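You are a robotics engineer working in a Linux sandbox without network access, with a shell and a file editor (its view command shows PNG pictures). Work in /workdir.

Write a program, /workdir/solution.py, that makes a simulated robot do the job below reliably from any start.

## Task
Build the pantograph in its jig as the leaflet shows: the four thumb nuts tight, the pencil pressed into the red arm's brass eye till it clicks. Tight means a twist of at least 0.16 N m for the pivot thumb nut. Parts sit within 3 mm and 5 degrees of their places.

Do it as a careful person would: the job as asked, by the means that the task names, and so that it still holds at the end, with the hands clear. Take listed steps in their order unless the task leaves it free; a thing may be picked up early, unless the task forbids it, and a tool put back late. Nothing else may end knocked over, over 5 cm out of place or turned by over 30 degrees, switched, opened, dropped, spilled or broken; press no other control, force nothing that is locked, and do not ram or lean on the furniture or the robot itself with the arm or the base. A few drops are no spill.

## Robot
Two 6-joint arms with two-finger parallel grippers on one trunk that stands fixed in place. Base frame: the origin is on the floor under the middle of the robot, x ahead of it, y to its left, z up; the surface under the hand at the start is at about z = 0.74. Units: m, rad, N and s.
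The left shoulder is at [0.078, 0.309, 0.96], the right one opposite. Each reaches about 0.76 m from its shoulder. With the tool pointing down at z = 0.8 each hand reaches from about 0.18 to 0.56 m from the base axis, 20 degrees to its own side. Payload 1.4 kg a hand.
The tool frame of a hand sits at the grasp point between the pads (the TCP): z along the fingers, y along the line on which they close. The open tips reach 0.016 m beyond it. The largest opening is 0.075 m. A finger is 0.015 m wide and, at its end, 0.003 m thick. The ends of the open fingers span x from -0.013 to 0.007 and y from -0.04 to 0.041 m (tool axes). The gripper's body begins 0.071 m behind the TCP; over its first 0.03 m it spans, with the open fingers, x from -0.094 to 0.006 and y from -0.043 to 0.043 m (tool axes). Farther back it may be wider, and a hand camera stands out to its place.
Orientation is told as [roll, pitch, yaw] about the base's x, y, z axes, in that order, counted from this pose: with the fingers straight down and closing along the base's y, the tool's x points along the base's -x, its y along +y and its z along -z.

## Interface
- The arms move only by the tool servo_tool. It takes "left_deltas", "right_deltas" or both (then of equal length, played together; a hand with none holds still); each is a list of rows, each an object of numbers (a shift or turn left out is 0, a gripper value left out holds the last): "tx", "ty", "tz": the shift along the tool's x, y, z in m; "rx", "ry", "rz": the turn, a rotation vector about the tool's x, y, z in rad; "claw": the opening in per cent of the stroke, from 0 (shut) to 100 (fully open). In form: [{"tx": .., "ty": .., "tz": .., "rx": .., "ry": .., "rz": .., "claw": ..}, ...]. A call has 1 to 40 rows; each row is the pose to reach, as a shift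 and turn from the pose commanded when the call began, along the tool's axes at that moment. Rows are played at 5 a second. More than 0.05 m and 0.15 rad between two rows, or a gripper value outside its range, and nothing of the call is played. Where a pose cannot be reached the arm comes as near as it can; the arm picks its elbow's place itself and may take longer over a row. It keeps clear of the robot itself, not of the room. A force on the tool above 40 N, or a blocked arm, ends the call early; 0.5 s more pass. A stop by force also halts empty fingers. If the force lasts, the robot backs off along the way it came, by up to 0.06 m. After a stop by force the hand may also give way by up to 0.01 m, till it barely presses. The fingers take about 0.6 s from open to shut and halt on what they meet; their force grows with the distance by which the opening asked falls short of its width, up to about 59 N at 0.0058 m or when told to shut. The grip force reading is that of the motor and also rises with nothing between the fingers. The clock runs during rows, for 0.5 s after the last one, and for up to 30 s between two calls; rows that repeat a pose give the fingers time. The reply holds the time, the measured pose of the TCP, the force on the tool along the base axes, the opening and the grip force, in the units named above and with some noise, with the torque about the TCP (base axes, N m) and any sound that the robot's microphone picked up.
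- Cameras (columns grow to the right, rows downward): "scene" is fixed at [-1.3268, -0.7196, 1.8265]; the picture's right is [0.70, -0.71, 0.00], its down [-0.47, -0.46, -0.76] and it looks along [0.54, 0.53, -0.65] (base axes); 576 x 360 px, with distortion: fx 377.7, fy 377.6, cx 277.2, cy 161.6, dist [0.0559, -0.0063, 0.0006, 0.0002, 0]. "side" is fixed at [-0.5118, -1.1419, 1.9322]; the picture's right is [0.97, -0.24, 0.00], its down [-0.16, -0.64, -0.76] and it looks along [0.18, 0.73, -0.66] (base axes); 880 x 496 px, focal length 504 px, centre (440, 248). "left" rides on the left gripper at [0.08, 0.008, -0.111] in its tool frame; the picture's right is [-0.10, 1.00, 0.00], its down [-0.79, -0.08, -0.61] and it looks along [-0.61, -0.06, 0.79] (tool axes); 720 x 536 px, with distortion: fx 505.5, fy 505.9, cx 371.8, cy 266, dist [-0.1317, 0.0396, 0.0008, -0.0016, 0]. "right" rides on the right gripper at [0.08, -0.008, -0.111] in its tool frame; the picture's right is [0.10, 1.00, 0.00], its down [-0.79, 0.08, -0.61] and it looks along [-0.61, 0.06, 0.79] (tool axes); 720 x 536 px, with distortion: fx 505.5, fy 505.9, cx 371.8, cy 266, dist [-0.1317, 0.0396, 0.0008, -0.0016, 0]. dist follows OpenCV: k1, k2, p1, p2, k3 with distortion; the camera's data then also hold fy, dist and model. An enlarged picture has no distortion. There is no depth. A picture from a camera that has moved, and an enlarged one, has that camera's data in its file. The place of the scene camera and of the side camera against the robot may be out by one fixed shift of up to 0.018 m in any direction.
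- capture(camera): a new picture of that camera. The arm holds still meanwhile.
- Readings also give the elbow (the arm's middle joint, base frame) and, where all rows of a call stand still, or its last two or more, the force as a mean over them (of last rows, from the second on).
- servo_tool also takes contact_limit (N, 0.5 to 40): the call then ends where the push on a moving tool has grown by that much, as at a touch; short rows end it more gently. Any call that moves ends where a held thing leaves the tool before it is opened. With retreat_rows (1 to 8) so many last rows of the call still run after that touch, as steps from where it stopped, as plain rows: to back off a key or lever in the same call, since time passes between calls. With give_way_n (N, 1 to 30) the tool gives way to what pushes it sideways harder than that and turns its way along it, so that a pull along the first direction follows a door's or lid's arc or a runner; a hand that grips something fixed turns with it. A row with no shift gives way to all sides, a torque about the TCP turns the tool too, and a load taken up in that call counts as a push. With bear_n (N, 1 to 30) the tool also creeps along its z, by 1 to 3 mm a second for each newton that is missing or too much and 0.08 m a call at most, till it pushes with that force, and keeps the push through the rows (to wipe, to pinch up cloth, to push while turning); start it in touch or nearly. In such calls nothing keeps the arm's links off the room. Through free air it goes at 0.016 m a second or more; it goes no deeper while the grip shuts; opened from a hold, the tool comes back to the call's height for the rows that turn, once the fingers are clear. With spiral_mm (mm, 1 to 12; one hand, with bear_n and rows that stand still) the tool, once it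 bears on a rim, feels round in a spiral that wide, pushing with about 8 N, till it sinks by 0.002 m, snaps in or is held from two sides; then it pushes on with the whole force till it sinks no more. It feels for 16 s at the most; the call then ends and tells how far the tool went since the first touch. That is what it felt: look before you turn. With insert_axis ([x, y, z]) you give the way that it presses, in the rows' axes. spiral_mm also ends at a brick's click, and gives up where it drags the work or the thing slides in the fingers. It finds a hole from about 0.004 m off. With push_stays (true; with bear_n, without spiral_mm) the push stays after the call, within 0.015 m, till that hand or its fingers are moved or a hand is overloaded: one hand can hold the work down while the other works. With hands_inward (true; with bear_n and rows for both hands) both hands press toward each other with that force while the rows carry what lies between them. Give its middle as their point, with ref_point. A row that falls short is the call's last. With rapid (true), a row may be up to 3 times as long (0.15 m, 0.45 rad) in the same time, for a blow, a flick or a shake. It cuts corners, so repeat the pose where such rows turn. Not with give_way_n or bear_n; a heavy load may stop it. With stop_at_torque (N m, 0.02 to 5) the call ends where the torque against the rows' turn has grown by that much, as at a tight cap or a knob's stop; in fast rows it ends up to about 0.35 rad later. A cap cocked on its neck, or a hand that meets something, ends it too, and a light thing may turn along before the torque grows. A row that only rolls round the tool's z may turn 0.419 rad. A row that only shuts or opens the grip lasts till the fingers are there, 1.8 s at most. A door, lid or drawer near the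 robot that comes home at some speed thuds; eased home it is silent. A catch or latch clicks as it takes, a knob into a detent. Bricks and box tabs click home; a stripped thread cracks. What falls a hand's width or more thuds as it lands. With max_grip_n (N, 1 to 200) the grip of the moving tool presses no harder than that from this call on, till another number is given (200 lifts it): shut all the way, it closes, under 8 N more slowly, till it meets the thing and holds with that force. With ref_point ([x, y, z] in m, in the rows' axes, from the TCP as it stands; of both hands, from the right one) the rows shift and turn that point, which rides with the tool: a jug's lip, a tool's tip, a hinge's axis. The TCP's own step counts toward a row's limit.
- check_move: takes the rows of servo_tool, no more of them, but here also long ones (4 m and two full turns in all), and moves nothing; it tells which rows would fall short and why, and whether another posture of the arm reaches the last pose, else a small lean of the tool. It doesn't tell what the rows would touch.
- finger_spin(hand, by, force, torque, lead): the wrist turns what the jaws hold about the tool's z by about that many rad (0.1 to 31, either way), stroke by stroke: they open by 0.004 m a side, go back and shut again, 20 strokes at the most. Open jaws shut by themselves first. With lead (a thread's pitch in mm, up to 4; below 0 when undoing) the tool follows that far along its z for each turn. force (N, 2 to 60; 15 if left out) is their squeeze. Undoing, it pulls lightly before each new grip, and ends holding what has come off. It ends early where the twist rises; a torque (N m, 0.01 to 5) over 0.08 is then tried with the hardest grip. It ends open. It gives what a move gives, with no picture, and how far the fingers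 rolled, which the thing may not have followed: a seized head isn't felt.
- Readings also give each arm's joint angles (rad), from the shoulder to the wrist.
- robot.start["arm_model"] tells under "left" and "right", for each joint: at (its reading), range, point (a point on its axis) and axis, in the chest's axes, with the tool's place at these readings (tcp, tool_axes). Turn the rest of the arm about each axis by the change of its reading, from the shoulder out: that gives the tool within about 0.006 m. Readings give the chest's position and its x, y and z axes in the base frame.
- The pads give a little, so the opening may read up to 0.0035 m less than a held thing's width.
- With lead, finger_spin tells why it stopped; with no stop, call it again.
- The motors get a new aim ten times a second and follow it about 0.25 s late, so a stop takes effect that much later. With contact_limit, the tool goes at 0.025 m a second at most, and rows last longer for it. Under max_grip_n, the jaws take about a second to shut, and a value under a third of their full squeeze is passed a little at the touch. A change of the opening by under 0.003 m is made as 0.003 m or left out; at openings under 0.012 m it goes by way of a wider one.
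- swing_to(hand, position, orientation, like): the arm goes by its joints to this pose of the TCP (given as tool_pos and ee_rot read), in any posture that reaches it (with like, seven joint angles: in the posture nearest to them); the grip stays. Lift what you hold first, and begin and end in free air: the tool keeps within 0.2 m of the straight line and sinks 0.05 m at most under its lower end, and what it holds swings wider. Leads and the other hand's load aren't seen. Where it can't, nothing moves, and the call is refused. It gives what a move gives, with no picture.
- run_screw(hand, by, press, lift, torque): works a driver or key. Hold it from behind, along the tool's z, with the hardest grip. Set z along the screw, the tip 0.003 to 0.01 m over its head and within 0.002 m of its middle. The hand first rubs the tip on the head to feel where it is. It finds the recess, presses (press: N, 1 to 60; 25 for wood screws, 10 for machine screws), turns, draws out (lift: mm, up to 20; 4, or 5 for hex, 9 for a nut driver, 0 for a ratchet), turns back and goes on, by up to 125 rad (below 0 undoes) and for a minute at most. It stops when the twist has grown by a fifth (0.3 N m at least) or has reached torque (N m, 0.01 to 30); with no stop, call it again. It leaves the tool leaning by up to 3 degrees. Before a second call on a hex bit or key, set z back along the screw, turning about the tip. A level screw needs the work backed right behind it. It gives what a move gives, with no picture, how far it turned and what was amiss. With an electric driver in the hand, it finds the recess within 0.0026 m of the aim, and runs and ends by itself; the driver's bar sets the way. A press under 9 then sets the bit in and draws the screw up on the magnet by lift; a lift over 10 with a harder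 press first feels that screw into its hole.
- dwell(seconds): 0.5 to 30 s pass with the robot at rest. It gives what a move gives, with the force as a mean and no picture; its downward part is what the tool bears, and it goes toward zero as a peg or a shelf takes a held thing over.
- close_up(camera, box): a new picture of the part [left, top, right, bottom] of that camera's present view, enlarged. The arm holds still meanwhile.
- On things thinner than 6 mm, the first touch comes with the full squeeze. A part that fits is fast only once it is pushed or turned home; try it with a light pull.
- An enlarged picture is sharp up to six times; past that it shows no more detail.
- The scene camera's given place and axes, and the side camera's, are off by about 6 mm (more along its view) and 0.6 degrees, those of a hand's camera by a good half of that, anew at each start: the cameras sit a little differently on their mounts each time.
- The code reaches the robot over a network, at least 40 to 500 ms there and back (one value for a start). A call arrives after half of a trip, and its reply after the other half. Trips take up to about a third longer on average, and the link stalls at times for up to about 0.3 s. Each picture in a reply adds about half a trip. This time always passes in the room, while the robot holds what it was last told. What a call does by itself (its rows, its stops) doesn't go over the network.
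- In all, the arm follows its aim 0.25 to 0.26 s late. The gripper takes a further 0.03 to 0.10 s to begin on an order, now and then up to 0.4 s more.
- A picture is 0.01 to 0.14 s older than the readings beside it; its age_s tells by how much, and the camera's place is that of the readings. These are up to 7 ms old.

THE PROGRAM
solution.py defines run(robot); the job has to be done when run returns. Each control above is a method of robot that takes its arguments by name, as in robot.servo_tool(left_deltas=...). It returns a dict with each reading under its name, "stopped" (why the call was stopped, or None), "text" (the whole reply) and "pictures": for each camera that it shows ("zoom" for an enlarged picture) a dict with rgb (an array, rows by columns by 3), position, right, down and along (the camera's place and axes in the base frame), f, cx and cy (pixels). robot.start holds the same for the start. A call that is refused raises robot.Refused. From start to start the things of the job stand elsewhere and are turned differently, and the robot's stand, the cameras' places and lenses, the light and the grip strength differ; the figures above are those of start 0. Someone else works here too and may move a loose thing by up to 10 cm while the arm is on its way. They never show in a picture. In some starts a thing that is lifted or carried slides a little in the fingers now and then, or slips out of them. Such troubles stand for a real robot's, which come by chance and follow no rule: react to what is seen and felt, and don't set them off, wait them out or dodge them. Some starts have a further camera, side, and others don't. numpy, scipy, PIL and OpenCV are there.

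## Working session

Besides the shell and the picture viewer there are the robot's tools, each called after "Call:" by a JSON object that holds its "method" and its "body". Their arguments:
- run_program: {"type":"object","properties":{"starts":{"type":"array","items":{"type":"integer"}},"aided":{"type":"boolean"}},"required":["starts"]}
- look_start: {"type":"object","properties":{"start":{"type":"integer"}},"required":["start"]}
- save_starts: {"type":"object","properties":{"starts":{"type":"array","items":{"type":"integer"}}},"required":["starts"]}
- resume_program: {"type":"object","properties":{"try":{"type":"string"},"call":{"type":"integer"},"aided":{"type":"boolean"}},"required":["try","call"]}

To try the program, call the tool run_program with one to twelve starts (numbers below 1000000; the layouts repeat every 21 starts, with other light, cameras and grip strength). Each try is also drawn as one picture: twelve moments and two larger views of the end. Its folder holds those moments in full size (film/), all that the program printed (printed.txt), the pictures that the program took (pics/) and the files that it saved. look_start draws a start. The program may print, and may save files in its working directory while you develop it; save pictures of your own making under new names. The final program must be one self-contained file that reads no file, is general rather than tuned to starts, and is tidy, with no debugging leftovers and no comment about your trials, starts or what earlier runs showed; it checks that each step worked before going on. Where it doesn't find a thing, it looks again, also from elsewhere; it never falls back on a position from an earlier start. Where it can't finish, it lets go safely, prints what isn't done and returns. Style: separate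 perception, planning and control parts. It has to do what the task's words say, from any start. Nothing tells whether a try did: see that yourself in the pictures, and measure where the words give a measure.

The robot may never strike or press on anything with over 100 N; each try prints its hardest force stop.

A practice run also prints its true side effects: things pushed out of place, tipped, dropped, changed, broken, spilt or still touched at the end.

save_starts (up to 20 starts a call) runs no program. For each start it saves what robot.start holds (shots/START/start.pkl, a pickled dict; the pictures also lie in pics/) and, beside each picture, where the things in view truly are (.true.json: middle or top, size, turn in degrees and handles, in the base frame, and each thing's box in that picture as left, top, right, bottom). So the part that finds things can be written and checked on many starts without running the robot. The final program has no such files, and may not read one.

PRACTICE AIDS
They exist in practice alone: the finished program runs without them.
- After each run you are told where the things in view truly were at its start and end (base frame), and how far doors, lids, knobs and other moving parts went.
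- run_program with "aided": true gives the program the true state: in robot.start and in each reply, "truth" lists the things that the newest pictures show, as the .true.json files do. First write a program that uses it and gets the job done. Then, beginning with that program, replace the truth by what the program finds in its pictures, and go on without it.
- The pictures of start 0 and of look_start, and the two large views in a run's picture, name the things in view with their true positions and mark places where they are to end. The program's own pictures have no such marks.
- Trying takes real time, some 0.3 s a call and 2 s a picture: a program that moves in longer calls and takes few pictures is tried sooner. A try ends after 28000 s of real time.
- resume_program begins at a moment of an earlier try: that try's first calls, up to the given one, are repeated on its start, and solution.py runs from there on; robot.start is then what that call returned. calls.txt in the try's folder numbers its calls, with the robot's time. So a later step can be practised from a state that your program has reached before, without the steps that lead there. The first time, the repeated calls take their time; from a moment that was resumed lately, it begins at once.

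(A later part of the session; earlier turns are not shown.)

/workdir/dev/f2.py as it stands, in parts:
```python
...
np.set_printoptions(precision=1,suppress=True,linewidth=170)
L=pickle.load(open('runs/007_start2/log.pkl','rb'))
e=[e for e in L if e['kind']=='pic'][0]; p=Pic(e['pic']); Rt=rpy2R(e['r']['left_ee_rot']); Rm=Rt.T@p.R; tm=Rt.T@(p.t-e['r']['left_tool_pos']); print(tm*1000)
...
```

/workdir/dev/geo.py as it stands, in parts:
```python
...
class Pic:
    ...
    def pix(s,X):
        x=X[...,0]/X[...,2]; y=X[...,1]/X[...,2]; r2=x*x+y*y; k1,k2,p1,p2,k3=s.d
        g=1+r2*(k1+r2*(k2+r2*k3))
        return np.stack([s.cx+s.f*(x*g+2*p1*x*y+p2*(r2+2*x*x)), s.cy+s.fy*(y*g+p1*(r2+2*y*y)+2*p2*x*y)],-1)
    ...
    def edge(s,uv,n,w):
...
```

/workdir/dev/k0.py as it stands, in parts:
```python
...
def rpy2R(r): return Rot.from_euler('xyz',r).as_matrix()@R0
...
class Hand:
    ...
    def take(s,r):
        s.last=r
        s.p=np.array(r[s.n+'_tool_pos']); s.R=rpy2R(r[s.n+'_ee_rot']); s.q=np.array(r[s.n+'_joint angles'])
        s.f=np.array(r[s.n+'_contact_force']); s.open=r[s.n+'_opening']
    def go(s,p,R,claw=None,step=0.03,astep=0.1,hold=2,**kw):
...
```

Call:
{"method": "run_program", "body": {"starts": [0,1,3,4,5,6,7,8,9,10]}}

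```text
start 0: the program ran to its end; ended at 24 s after 26 calls; force stops 0; side effects: none; picture: runs/008_start0/film.png
truly, at the start (base frame, m): pivot post middle [0.655, -0.379, 0.767], turned -139.0 degrees; tracer post middle [0.404, -0.336, 0.749], turned -14.0 degrees; pivot post middle [0.451, -0.109, 0.779], turned 30.0 degrees; pivot post middle [0.617, 0.023, 0.767], turned -125.0 degrees; anchor block middle [0.289, -0.43, 0.763], turned -24.0 degrees; anchor arm middle [0.43, 0.278, 0.759], turned 168.0 degrees; link arm middle [0.439, 0.318, 0.759], turned 168.0 degrees; pencil arm middle [0.447, 0.357, 0.759], turned 168.0 degrees; link arm middle [0.456, 0.396, 0.759], turned 168.0 degrees; pivot thumb nut middle [0.624, -0.248, 0.747], turned 178.0 degrees; pivot thumb nut middle [0.614, -0.308, 0.747], turned 130.0 degrees; pivot thumb nut middle [0.32, -0.314, 0.747], turned -70.0 degrees; pivot thumb nut middle [0.27, -0.158, 0.747], turned 70.0 degrees; pantograph pencil middle [0.381, -0.446, 0.783], turned -97.0 degrees; brass thumb nut middle [0.355, 0.56, 0.747], turned -90.0 degrees; side upright middle [0.46, 0.585, 0.845], turned -90.0 degrees
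truly, at the end (base frame, m): pivot post middle [0.655, -0.379, 0.767], turned -139.0 degrees; tracer post middle [0.404, -0.336, 0.749], turned -14.0 degrees; pivot post middle [0.451, -0.109, 0.779], turned 30.0 degrees; pivot post middle [0.617, 0.023, 0.767], turned -125.0 degrees; anchor block middle [0.289, -0.43, 0.763], turned -24.0 degrees; anchor arm middle [0.43, 0.278, 0.759], turned 168.0 degrees; link arm middle [0.439, 0.318, 0.759], turned 168.0 degrees; pencil arm middle [0.447, 0.357, 0.759], turned 168.0 degrees; link arm middle [0.456, 0.396, 0.759], turned 168.0 degrees; pivot thumb nut middle [0.624, -0.248, 0.747], turned 178.0 degrees; pivot thumb nut middle [0.614, -0.308, 0.747], turned 130.0 degrees; pivot thumb nut middle [0.32, -0.314, 0.747], turned -70.0 degrees; pivot thumb nut middle [0.27, -0.158, 0.747], turned 70.0 degrees; pantograph pencil middle [0.381, -0.446, 0.783], turned -97.0 degrees; pencil stand middle [0.381, -0.446, 0.762], turned -97.0 degrees; side upright middle [0.46, 0.585, 0.845], turned -90.0 degrees
1798386919.5829887 1798386964.1902084

start 1: the program ran to its end; ended at 21 s after 26 calls; force stops 0; side effects: none; picture: runs/008_start1/film.png
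truly, at the start (base frame, m): pivot post middle [0.662, -0.073, 0.767], turned -110.0 degrees; tracer post middle [0.331, -0.348, 0.749], turned 130.0 degrees; pivot post middle [0.404, -0.282, 0.767], turned -15.0 degrees; pivot post middle [0.644, -0.43, 0.767], turned -164.0 degrees; anchor block middle [0.619, -0.208, 0.763], turned -94.0 degrees; anchor arm middle [0.414, 0.329, 0.759], turned 166.0 degrees; link arm middle [0.424, 0.368, 0.759], turned 166.0 degrees; pencil arm middle [0.433, 0.407, 0.759], turned 166.0 degrees; link arm middle [0.442, 0.446, 0.759], turned 166.0 degrees; pivot thumb nut middle [0.371, -0.326, 0.747], turned 71.0 degrees; pivot thumb nut middle [0.301, -0.415, 0.747], turned -74.0 degrees; pivot thumb nut middle [0.51, -0.214, 0.747], turned 128.0 degrees; pivot thumb nut middle [0.734, -0.313, 0.747], turned -58.0 degrees; pantograph pencil middle [0.457, -0.427, 0.783], turned -82.0 degrees; arm rest middle [0.428, 0.388, 0.748], turned -104.0 degrees; post holder middle [0.515, -0.305, 0.749], turned -90.0 degrees
truly, at the end (base frame, m): pivot post middle [0.662, -0.073, 0.767], turned -110.0 degrees; tracer post middle [0.331, -0.348, 0.749], turned 130.0 degrees; pivot post middle [0.404, -0.282, 0.767], turned -15.0 degrees; pivot post middle [0.644, -0.43, 0.767], turned -164.0 degrees; anchor block middle [0.619, -0.208, 0.763], turned -94.0 degrees; anchor arm middle [0.414, 0.329, 0.759], turned 166.0 degrees; link arm middle [0.424, 0.368, 0.759], turned 166.0 degrees; pencil arm middle [0.433, 0.407, 0.759], turned 166.0 degrees; link arm middle [0.442, 0.446, 0.759], turned 166.0 degrees; pivot thumb nut middle [0.371, -0.326, 0.747], turned 71.0 degrees; pivot thumb nut middle [0.301, -0.415, 0.747],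 turned -74.0 degrees; pivot thumb nut middle [0.51, -0.214, 0.747], turned 128.0 degrees; pivot thumb nut middle [0.734, -0.313, 0.747], turned -58.0 degrees; pantograph pencil middle [0.457, -0.427, 0.783], turned -82.0 degrees; arm rest middle [0.428, 0.388, 0.748], turned -104.0 degrees; pencil stand middle [0.457, -0.427, 0.762], turned -82.0 degrees
1798386883.0459478 1798386930.795463

start 3: the program ran to its end; ended at 29 s after 26 calls; force stops 0; side effects: none; picture: runs/008_start3/film.png
truly, at the start (base frame, m): pivot post middle [0.413, -0.383, 0.767], turned -116.0 degrees; tracer post middle [0.436, -0.251, 0.749], turned 122.0 degrees; pivot post middle [0.717, -0.293, 0.767], turned -14.0 degrees; pivot post middle [0.378, -0.332, 0.749], turned -22.0 degrees; anchor block middle [0.326, 0.138, 0.763], turned -138.0 degrees; anchor arm middle [0.443, 0.357, 0.759], turned 180.0 degrees; link arm middle [0.443, 0.397, 0.759], turned 180.0 degrees; pencil arm middle [0.443, 0.437, 0.759], turned 180.0 degrees; link arm middle [0.443, 0.477, 0.759], turned 180.0 degrees; pivot thumb nut middle [0.427, -0.186, 0.747], turned 175.0 degrees; pivot thumb nut middle [0.418, -0.281, 0.747], turned -162.0 degrees; pivot thumb nut middle [0.346, -0.253, 0.747], turned 37.0 degrees; pivot thumb nut middle [0.622, -0.369, 0.747], turned 67.0 degrees; pantograph pencil middle [0.485, -0.351, 0.783], turned -104.0 degrees; arm rest middle [0.443, 0.417, 0.748], turned -90.0 degrees; brass thumb nut middle [0.405, 0.66, 0.747], turned -90.0 degrees
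truly, at the end (base frame, m): pivot post middle [0.413, -0.383, 0.767], turned -116.0 degrees; tracer post middle [0.436, -0.251, 0.749], turned 122.0 degrees; pivot post middle [0.717, -0.293, 0.767], turned -14.0 degrees; pivot post middle [0.378, -0.332, 0.749], turned -22.0 degrees; anchor block middle [0.326, 0.138, 0.763], turned -138.0 degrees; anchor arm middle [0.443, 0.357, 0.759], turned 180.0 degrees; link arm middle [0.443, 0.397, 0.759], turned 180.0 degrees; pencil arm middle [0.443, 0.437, 0.759], turned 180.0 degrees; link arm middle [0.443, 0.477, 0.759], turned 180.0 degrees; pivot thumb nut middle [0.427, -0.186, 0.747], turned 175.0 degrees; pivot thumb nut middle [0.418, -0.281, 0.747], turned -162.0 degrees; pivot thumb nut middle [0.346, -0.253, 0.747], turned 37.0 degrees; pivot thumb nut middle [0.622, -0.369, 0.747], turned 67.0 degrees; pantograph pencil middle [0.485, -0.351, 0.783], turned -104.0 degrees; arm rest middle [0.443, 0.417, 0.748], turned -90.0 degrees; pencil stand middle [0.485, -0.351, 0.762], turned -104.0 degrees
1798386883.6465461 1798386935.963187

start 4: the program ran to its end; ended at 30 s after 26 calls; force stops 0; side effects: none; picture: runs/008_start4/film.png
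truly, at the start (base frame, m): pivot post middle [0.721, -0.389, 0.767], turned -29.0 degrees; tracer post middle [0.751, -0.222, 0.749], turned -165.0 degrees; pivot post middle [0.579, -0.261, 0.767], turned 107.0 degrees; pivot post middle [0.453, -0.27, 0.767], turned 13.0 degrees; anchor block middle [0.81, -0.268, 0.763], turned -150.0 degrees; anchor arm middle [0.565, 0.259, 0.759], turned 179.0 degrees; link arm middle [0.565, 0.299, 0.759], turned 179.0 degrees; pencil arm middle [0.566, 0.339, 0.759], turned 179.0 degrees; link arm middle [0.566, 0.379, 0.759], turned 179.0 degrees; pivot thumb nut middle [0.737, -0.443, 0.747], turned 18.0 degrees; pivot thumb nut middle [0.446, -0.476, 0.747], turned -36.0 degrees; pivot thumb nut middle [0.491, -0.332, 0.747], turned 172.0 degrees; pivot thumb nut middle [0.373, -0.063, 0.747], turned -100.0 degrees; pantograph pencil middle [0.43, -0.413, 0.783], turned -111.0 degrees; brass thumb nut middle [0.455, 0.56, 0.747], turned -90.0 degrees; pencil stand middle [0.43, -0.413, 0.762], turned -111.0 degrees
truly, at the end (base frame, m): pivot post middle [0.721, -0.389, 0.767], turned -29.0 degrees; tracer post middle [0.751, -0.222, 0.749], turned -165.0 degrees; pivot post middle [0.579, -0.261, 0.767], turned 107.0 degrees; pivot post middle [0.453, -0.27, 0.767], turned 13.0 degrees; anchor block middle [0.81, -0.268, 0.763], turned -150.0 degrees; anchor arm middle [0.565, 0.259, 0.759], turned 179.0 degrees; link arm middle [0.565, 0.299, 0.759], turned 179.0 degrees; pencil arm middle [0.566, 0.339, 0.759], turned 179.0 degrees; link arm middle [0.566, 0.379, 0.759], turned 179.0 degrees; pivot thumb nut middle [0.737, -0.443, 0.747], turned 18.0 degrees; pivot thumb nut middle [0.446, -0.476, 0.747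], turned -36.0 degrees; pivot thumb nut middle [0.491, -0.332, 0.747], turned 172.0 degrees; pivot thumb nut middle [0.373, -0.063, 0.747], turned -100.0 degrees; pantograph pencil middle [0.43, -0.413, 0.783], turned -111.0 degrees; pencil stand middle [0.43, -0.413, 0.762], turned -111.0 degrees; brass thumb nut middle [0.455, 0.56, 0.747], turned -90.0 degrees
1798386884.7531476 1798386940.0282416

start 5: the program ran to its end; ended at 22 s after 26 calls; force stops 0; side effects: none; picture: runs/008_start5/film.png
truly, at the start (base frame, m): pivot post middle [0.285, -0.412, 0.767], turned 118.0 degrees; tracer post middle [0.538, -0.245, 0.757], turned 91.0 degrees; pivot post middle [0.399, -0.291, 0.767], turned 51.0 degrees; pivot post middle [0.416, -0.334, 0.767], turned -117.0 degrees; anchor block middle [0.346, -0.323, 0.763], turned 9.0 degrees; anchor arm middle [0.55, 0.263, 0.759], turned -166.0 degrees; link arm middle [0.54, 0.302, 0.759], turned -166.0 degrees; pencil arm middle [0.531, 0.341, 0.759], turned -166.0 degrees; link arm middle [0.522, 0.38, 0.759], turned -166.0 degrees; pivot thumb nut middle [0.287, -0.331, 0.747], turned -72.0 degrees; pivot thumb nut middle [0.269, -0.068, 0.747], turned 131.0 degrees; pivot thumb nut middle [0.437, -0.474, 0.747], turned 33.0 degrees; pivot thumb nut middle [0.66, -0.291, 0.747], turned 46.0 degrees; pantograph pencil middle [0.517, -0.473, 0.783], turned -87.0 degrees; brass thumb nut middle [0.355, 0.56, 0.747], turned -90.0 degrees; side upright middle [0.46, 0.585, 0.845], turned -90.0 degrees
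truly, at the end (base frame, m): pivot post middle [0.285, -0.412, 0.767], turned 118.0 degrees; tracer post middle [0.538, -0.245, 0.757], turned 91.0 degrees; pivot post middle [0.399, -0.291, 0.767], turned 51.0 degrees; pivot post middle [0.416, -0.334, 0.767], turned -117.0 degrees; anchor block middle [0.346, -0.323, 0.763], turned 9.0 degrees; anchor arm middle [0.55, 0.263, 0.759], turned -166.0 degrees; link arm middle [0.54, 0.302, 0.759], turned -166.0 degrees; pencil arm middle [0.531, 0.341, 0.759], turned -166.0 degrees; link arm middle [0.522, 0.38, 0.759], turned -166.0 degrees; pivot thumb nut middle [0.287, -0.331, 0.747], turned -72.0 degrees; pivot thumb nut middle [0.269, -0.068, 0.747], turned 131.0 degrees; pivot thumb nut middle [0.437, -0.474, 0.747], turned 33.0 degrees; pivot thumb nut middle [0.66, -0.291, 0.747], turned 46.0 degrees; pantograph pencil middle [0.517, -0.473, 0.783], turned -87.0 degrees; side upright middle [0.46, 0.585, 0.845], turned -90.0 degrees; brass thumb nut middle [0.355, 0.56, 0.747], turned -90.0 degrees
1798386914.862351 1798386962.7180037

start 6: the program ran to its end; ended at 29 s after 26 calls; force stops 0; side effects: none; picture: runs/008_start6/film.png
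truly, at the start (base frame, m): pivot post middle [0.704, -0.07, 0.767], turned -96.0 degrees; tracer post middle [0.626, -0.207, 0.749], turned 74.0 degrees; pivot post middle [0.739, -0.038, 0.749], turned 62.0 degrees; pivot post middle [0.424, -0.248, 0.767], turned -113.0 degrees; anchor block middle [0.737, -0.339, 0.763], turned 158.0 degrees; anchor arm middle [0.555, 0.305, 0.759], turned 180.0 degrees; link arm middle [0.555, 0.345, 0.759], turned 180.0 degrees; pencil arm middle [0.555, 0.385, 0.759], turned 180.0 degrees; link arm middle [0.555, 0.425, 0.759], turned 180.0 degrees; pivot thumb nut middle [0.593, -0.384, 0.747], turned -19.0 degrees; pivot thumb nut middle [0.405, -0.427, 0.747], turned -120.0 degrees; pivot thumb nut middle [0.392, -0.191, 0.747], turned 69.0 degrees; pivot thumb nut middle [0.374, -0.308, 0.747], turned -121.0 degrees; pantograph pencil middle [0.515, -0.395, 0.783], turned -90.0 degrees; pencil stand middle [0.515, -0.395, 0.762], turned -90.0 degrees; brass thumb nut middle [0.455, 0.61, 0.747], turned -90.0 degrees
truly, at the end (base frame, m): pivot post middle [0.704, -0.07, 0.767], turned -96.0 degrees; tracer post middle [0.626, -0.207, 0.749], turned 74.0 degrees; pivot post middle [0.739, -0.038, 0.749], turned 62.0 degrees; pivot post middle [0.424, -0.248, 0.767], turned -113.0 degrees; anchor block middle [0.737, -0.339, 0.763], turned 158.0 degrees; anchor arm middle [0.555, 0.305, 0.759], turned 180.0 degrees; link arm middle [0.555, 0.345, 0.759], turned 180.0 degrees; pencil arm middle [0.555, 0.385, 0.759], turned 180.0 degrees; link arm middle [0.555, 0.425, 0.759], turned 180.0 degrees; pivot thumb nut middle [0.593, -0.384, 0.747], turned -19.0 degrees; pivot thumb nut middle [0.405, -0.427, 0.747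], turned -120.0 degrees; pivot thumb nut middle [0.392, -0.191, 0.747], turned 69.0 degrees; pivot thumb nut middle [0.374, -0.308, 0.747], turned -121.0 degrees; pantograph pencil middle [0.515, -0.395, 0.783], turned -90.0 degrees; pencil stand middle [0.515, -0.395, 0.762], turned -90.0 degrees; brass thumb nut middle [0.455, 0.61, 0.747], turned -90.0 degrees
1798386947.726051 1798386991.263073

start 7: the program ran to its end; ended at 27 s after 26 calls; force stops 0; side effects: none; picture: runs/008_start7/film.png
truly, at the start (base frame, m): pivot post middle [0.355, -0.392, 0.767], turned -41.0 degrees; tracer post middle [0.694, -0.36, 0.749], turned -59.0 degrees; pivot post middle [0.359, -0.301, 0.767], turned 150.0 degrees; pivot post middle [0.676, -0.27, 0.767], turned -115.0 degrees; anchor block middle [0.492, -0.446, 0.763], turned 133.0 degrees; anchor arm middle [0.39, 0.278, 0.759], turned 167.0 degrees; link arm middle [0.399, 0.317, 0.759], turned 167.0 degrees; pencil arm middle [0.408, 0.356, 0.759], turned 167.0 degrees; link arm middle [0.416, 0.395, 0.759], turned 167.0 degrees; pivot thumb nut middle [0.303, -0.37, 0.747], turned 109.0 degrees; pivot thumb nut middle [0.308, -0.282, 0.747], turned -30.0 degrees; pivot thumb nut middle [0.609, -0.438, 0.747], turned -117.0 degrees; pivot thumb nut middle [0.403, -0.278, 0.747], turned 173.0 degrees; pantograph pencil middle [0.416, -0.453, 0.783], turned -67.0 degrees; pencil stand middle [0.416, -0.453, 0.762], turned -67.0 degrees; post holder middle [0.515, -0.355, 0.749], turned -90.0 degrees
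truly, at the end (base frame, m): pivot post middle [0.355, -0.392, 0.767], turned -41.0 degrees; tracer post middle [0.694, -0.36, 0.749], turned -59.0 degrees; pivot post middle [0.359, -0.301, 0.767], turned 150.0 degrees; pivot post middle [0.676, -0.27, 0.767], turned -115.0 degrees; anchor block middle [0.492, -0.446, 0.763], turned 133.0 degrees; anchor arm middle [0.39, 0.278, 0.759], turned 167.0 degrees; link arm middle [0.399, 0.317, 0.759], turned 167.0 degrees; pencil arm middle [0.408, 0.356, 0.759], turned 167.0 degrees; link arm middle [0.416, 0.395, 0.759], turned 167.0 degrees; pivot thumb nut middle [0.303, -0.37, 0.747], turned 109.0 degrees; pivot thumb nut middle [0.308, -0.282, 0.747], turned -30.0 degrees; pivot thumb nut middle [0.609, -0.438, 0.747], turned -117.0 degrees; pivot thumb nut middle [0.403, -0.278, 0.747], turned 173.0 degrees; pantograph pencil middle [0.416, -0.453, 0.783], turned -67.0 degrees; pencil stand middle [0.416, -0.453, 0.762], turned -67.0 degrees; side upright middle [0.46, 0.585, 0.845], turned -90.0 degrees
1798386949.795331 1798386992.3101664

start 8: the program ran to its end; ended at 22 s after 26 calls; force stops 0; side effects: none; picture: runs/008_start8/film.png
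truly, at the start (base frame, m): pivot post middle [0.394, -0.133, 0.767], turned 61.0 degrees; tracer post middle [0.482, -0.271, 0.749], turned 35.0 degrees; pivot post middle [0.444, -0.238, 0.767], turned -90.0 degrees; pivot post middle [0.751, 0.095, 0.767], turned -173.0 degrees; anchor block middle [0.376, -0.014, 0.763], turned -18.0 degrees; anchor arm middle [0.472, 0.417, 0.759], turned 156.0 degrees; link arm middle [0.488, 0.454, 0.759], turned 156.0 degrees; pencil arm middle [0.505, 0.49, 0.759], turned 156.0 degrees; link arm middle [0.521, 0.526, 0.759], turned 156.0 degrees; pivot thumb nut middle [0.714, -0.108, 0.747], turned -71.0 degrees; pivot thumb nut middle [0.752, -0.304, 0.747], turned -10.0 degrees; pivot thumb nut middle [0.402, -0.204, 0.747], turned 68.0 degrees; pantograph pencil middle [0.6, -0.309, 0.783], turned -94.0 degrees; arm rest middle [0.497, 0.472, 0.748], turned -114.0 degrees; pencil stand middle [0.6, -0.309, 0.762], turned -94.0 degrees
truly, at the end (base frame, m): pivot post middle [0.394, -0.133, 0.767], turned 61.0 degrees; tracer post middle [0.482, -0.271, 0.749], turned 35.0 degrees; pivot post middle [0.444, -0.238, 0.767], turned -90.0 degrees; pivot post middle [0.751, 0.095, 0.767], turned -173.0 degrees; anchor block middle [0.376, -0.014, 0.763], turned -18.0 degrees; anchor arm middle [0.472, 0.417, 0.759], turned 156.0 degrees; link arm middle [0.488, 0.454, 0.759], turned 156.0 degrees; pencil arm middle [0.505, 0.49, 0.759], turned 156.0 degrees; link arm middle [0.521, 0.526, 0.759], turned 156.0 degrees; pivot thumb nut middle [0.442, -0.289, 0.747], turned -10.0 degrees; pivot thumb nut middle [0.714, -0.108, 0.747], turned -71.0 degrees; pivot thumb nut middle [0.752, -0.304, 0.747], turned -10.0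 degrees; pivot thumb nut middle [0.402, -0.204, 0.747], turned 68.0 degrees; pantograph pencil middle [0.6, -0.309, 0.783], turned -94.0 degrees; arm rest middle [0.497, 0.472, 0.748], turned -114.0 degrees; pencil stand middle [0.6, -0.309, 0.762], turned -94.0 degrees
1798386919.2429776 1798386964.8654757

start 9: the program ran to its end; ended at 23 s after 26 calls; force stops 0; side effects: none; picture: runs/008_start9/film.png
truly, at the start (base frame, m): pivot post middle [0.607, -0.375, 0.767], turned 165.0 degrees; tracer post middle [0.627, -0.101, 0.749], turned 140.0 degrees; pivot post middle [0.414, -0.362, 0.767], turned 0.0 degrees; pivot post middle [0.6, -0.274, 0.767], turned 135.0 degrees; anchor block middle [0.675, -0.414, 0.763], turned 47.0 degrees; anchor arm middle [0.565, 0.248, 0.759], turned 176.0 degrees; link arm middle [0.568, 0.288, 0.759], turned 176.0 degrees; pencil arm middle [0.571, 0.328, 0.759], turned 176.0 degrees; link arm middle [0.574, 0.368, 0.759], turned 176.0 degrees; pivot thumb nut middle [0.361, -0.334, 0.747], turned -49.0 degrees; pivot thumb nut middle [0.535, -0.269, 0.747], turned 131.0 degrees; pivot thumb nut middle [0.497, -0.454, 0.747], turned 129.0 degrees; pivot thumb nut middle [0.302, -0.287, 0.747], turned -157.0 degrees; pantograph pencil middle [0.354, -0.424, 0.783], turned -117.0 degrees; pencil stand middle [0.354, -0.424, 0.762], turned -117.0 degrees; brass thumb nut middle [0.355, 0.56, 0.747], turned -90.0 degrees
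truly, at the end (base frame, m): pivot post middle [0.607, -0.375, 0.767], turned 165.0 degrees; tracer post middle [0.627, -0.101, 0.749], turned 140.0 degrees; pivot post middle [0.414, -0.362, 0.767], turned 0.0 degrees; pivot post middle [0.6, -0.274, 0.767], turned 135.0 degrees; anchor block middle [0.675, -0.414, 0.763], turned 47.0 degrees; anchor arm middle [0.565, 0.248, 0.759], turned 176.0 degrees; link arm middle [0.568, 0.288, 0.759], turned 176.0 degrees; pencil arm middle [0.571, 0.328, 0.759], turned 176.0 degrees; link arm middle [0.574, 0.368, 0.759], turned 176.0 degrees; pivot thumb nut middle [0.361, -0.334, 0.747], turned -49.0 degrees; pivot thumb nut middle [0.535, -0.269, 0.747], turned 131.0 degrees; pivot thumb nut middle [0.497, -0.454, 0.747], turned 129.0 degrees; pivot thumb nut middle [0.302, -0.287, 0.747], turned -157.0 degrees; pantograph pencil middle [0.354, -0.424, 0.783], turned -117.0 degrees; pencil stand middle [0.354, -0.424, 0.762], turned -117.0 degrees; side upright middle [0.46, 0.585, 0.845], turned -90.0 degrees
1798386885.5362184 1798386931.9649212

start 10: the program ran to its end; ended at 25 s after 26 calls; force stops 0; side effects: none; picture: runs/008_start10/film.png
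truly, at the start (base frame, m): pivot post middle [0.78, -0.371, 0.767], turned -22.0 degrees; tracer post middle [0.697, 0.041, 0.749], turned -76.0 degrees; pivot post middle [0.516, -0.224, 0.767], turned -85.0 degrees; pivot post middle [0.419, -0.369, 0.767], turned 92.0 degrees; anchor block middle [0.338, -0.303, 0.763], turned 96.0 degrees; anchor arm middle [0.519, 0.315, 0.759], turned -165.0 degrees; link arm middle [0.508, 0.353, 0.759], turned -165.0 degrees; pencil arm middle [0.498, 0.392, 0.759], turned -165.0 degrees; link arm middle [0.488, 0.431, 0.759], turned -165.0 degrees; pivot thumb nut middle [0.672, -0.148, 0.747], turned 137.0 degrees; pivot thumb nut middle [0.367, -0.376, 0.747], turned 158.0 degrees; pivot thumb nut middle [0.344, -0.145, 0.747], turned 52.0 degrees; pivot thumb nut middle [0.347, -0.246, 0.747], turned -165.0 degrees; pantograph pencil middle [0.42, -0.277, 0.783], turned -63.0 degrees; arm rest middle [0.503, 0.373, 0.748], turned -75.0 degrees; brass thumb nut middle [0.405, 0.61, 0.747], turned -90.0 degrees
truly, at the end (base frame, m): pivot post middle [0.78, -0.371, 0.767], turned -22.0 degrees; tracer post middle [0.697, 0.041, 0.749], turned -76.0 degrees; pivot post middle [0.516, -0.224, 0.767], turned -85.0 degrees; pivot post middle [0.419, -0.369, 0.767], turned 92.0 degrees; anchor block middle [0.338, -0.303, 0.763], turned 96.0 degrees; anchor arm middle [0.519, 0.315, 0.759], turned -165.0 degrees; link arm middle [0.508, 0.353, 0.759], turned -165.0 degrees; pencil arm middle [0.498, 0.392, 0.759], turned -165.0 degrees; link arm middle [0.488, 0.431, 0.759], turned -165.0 degrees; pivot thumb nut middle [0.672, -0.148, 0.747], turned 137.0 degrees; pivot thumb nut middle [0.367, -0.376, 0.747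], turned 158.0 degrees; pivot thumb nut middle [0.344, -0.145, 0.747], turned 52.0 degrees; pivot thumb nut middle [0.347, -0.246, 0.747], turned -165.0 degrees; pantograph pencil middle [0.42, -0.277, 0.783], turned -63.0 degrees; pencil stand middle [0.42, -0.277, 0.762], turned -63.0 degrees; arm rest middle [0.503, 0.373, 0.748], turned -75.0 degrees
1798386916.1504748 1798386963.4276571
```

```bash
cd /workdir; for d in runs/0{08,09,1?}_*; do echo $d $(cat $d/printed.txt); done
```

```text
runs/008_start0 1798386919.5829887 1798386964.1902084
runs/008_start1 1798386883.0459478 1798386930.795463
runs/008_start10 1798386916.1504748 1798386963.4276571
runs/008_start3 1798386883.6465461 1798386935.963187
runs/008_start4 1798386884.7531476 1798386940.0282416
runs/008_start5 1798386914.862351 1798386962.7180037
runs/008_start6 1798386947.726051 1798386991.263073
runs/008_start7 1798386949.795331 1798386992.3101664
runs/008_start8 1798386919.2429776 1798386964.8654757
runs/008_start9 1798386885.5362184 1798386931.9649212
runs/009_*
runs/01?_*cat: 'runs/009_*/printed.txt': No such file or directory
cat: 'runs/01?_*/printed.txt': No such file or directory
```

```bash
cd /workdir; cat > dev/f3.py <<'E'
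import sys; sys.path.insert(0,'dev')
from geo import *
from k0 import rpy2R
np.set_printoptions(precision=1,suppress=True,linewidth=170)
L=pickle.load(open('runs/007_start2/log.pkl','rb'))
E=[e for e in L if e['kind']=='pic']
for hand,m in(('left',1),('right',-1)):
  S=[e for e in E if e['hand']==hand][:22]
  e=S[0]; p=Pic(e['pic']); Rt=rpy2R(e['r'][hand+'_ee_rot']); Rm=Rt.T@p.R; tm=Rt.T@(p.t-e['r'][hand+'_tool_pos'])
  P=[(Pic(e['pic']),e['r'][hand+'_opening']) for e in S]
  V=np.array([[7.4,2.2,10.4],[8.2,6.5,-16.5],[7.3,23,-55],[-4.6,0.2,13],[-40,4,-50]])*1e-3
  segs=[(0,1,1),(1,2,1),(3,4,-1)]
  def model(V,o):
    X=[];T=[];sg=[];ok=[]
    for s in(-1,1):
        W=V*[1,s,1]+[0,s*o/2,0]
        for a,b,k in segs:
            t=np.linspace(.1,.8,12)[:,None]; X.append(W[a]+(W[b]-W[a])*t); T.append(np.tile(W[b]-W[a],(12,1))); ok+=[k>0 or o>.015]*12
    return np.vstack(X),np.vstack(T),np.array(ok)
  for w in(8,5,3,3):
    obs=[]
    for p,o in P:
        X,T,ok=model(V,o); u=p.pix((X-tm)@Rm); d=p.pix((X+T*1e-3-tm)@Rm)-u; d/=np.linalg.norm(d,axis=1)[:,None]; n=np.c_[-d[:,1],d[:,0]]
        off,g,_=p.edge(u,n,w); k=(g>8)&ok&(u[:,1]<425); obs.append((k,(u+n*off[:,None])[k],n[k]))
    V0=V.copy()
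    def res(x):
        V=x.reshape(-1,3); return np.concatenate([((p.pix((model(V,o)[0][k]-tm)@Rm)-u)*n).sum(1) for (p,o),(k,u,n) in zip(P,obs)]+[(x-V0.ravel())*300])
    s=least_squares(res,V.ravel(),loss='cauchy',f_scale=w/4,x_scale=.001); V=s.x.reshape(-1,3)
  print(hand,V*1000,np.median(abs(s.fun)))
L=pickle.load(open('runs/008_start0/log.pkl','rb'))
ims=[e['pic']['rgb'] for e in L if e['kind']=='pic' and e['box'] is not None]
cv2.imwrite('m1.png',np.hstack([(255*(i/255)**.6).astype(np.uint8)[:,:,::-1] for i in ims]))
E
python3 dev/f3.py
```

```text
left [[  7.6   2.3  10.3]
 [  7.7   6.9 -16.2]
 [  8.7  22.9 -55.8]
 [ -6.6  -0.2  14.1]
 [-61.    3.1 -44.7]] 1.120248616492121
right [[  1.3   0.8   9.2]
 [ 22.2  -1.7 -20.4]
 [-13.5  35.7 -44.6]
 [ -5.4   2.7  13.2]
 [-58.9   5.9 -47.2]] 0.41731472216398513
```

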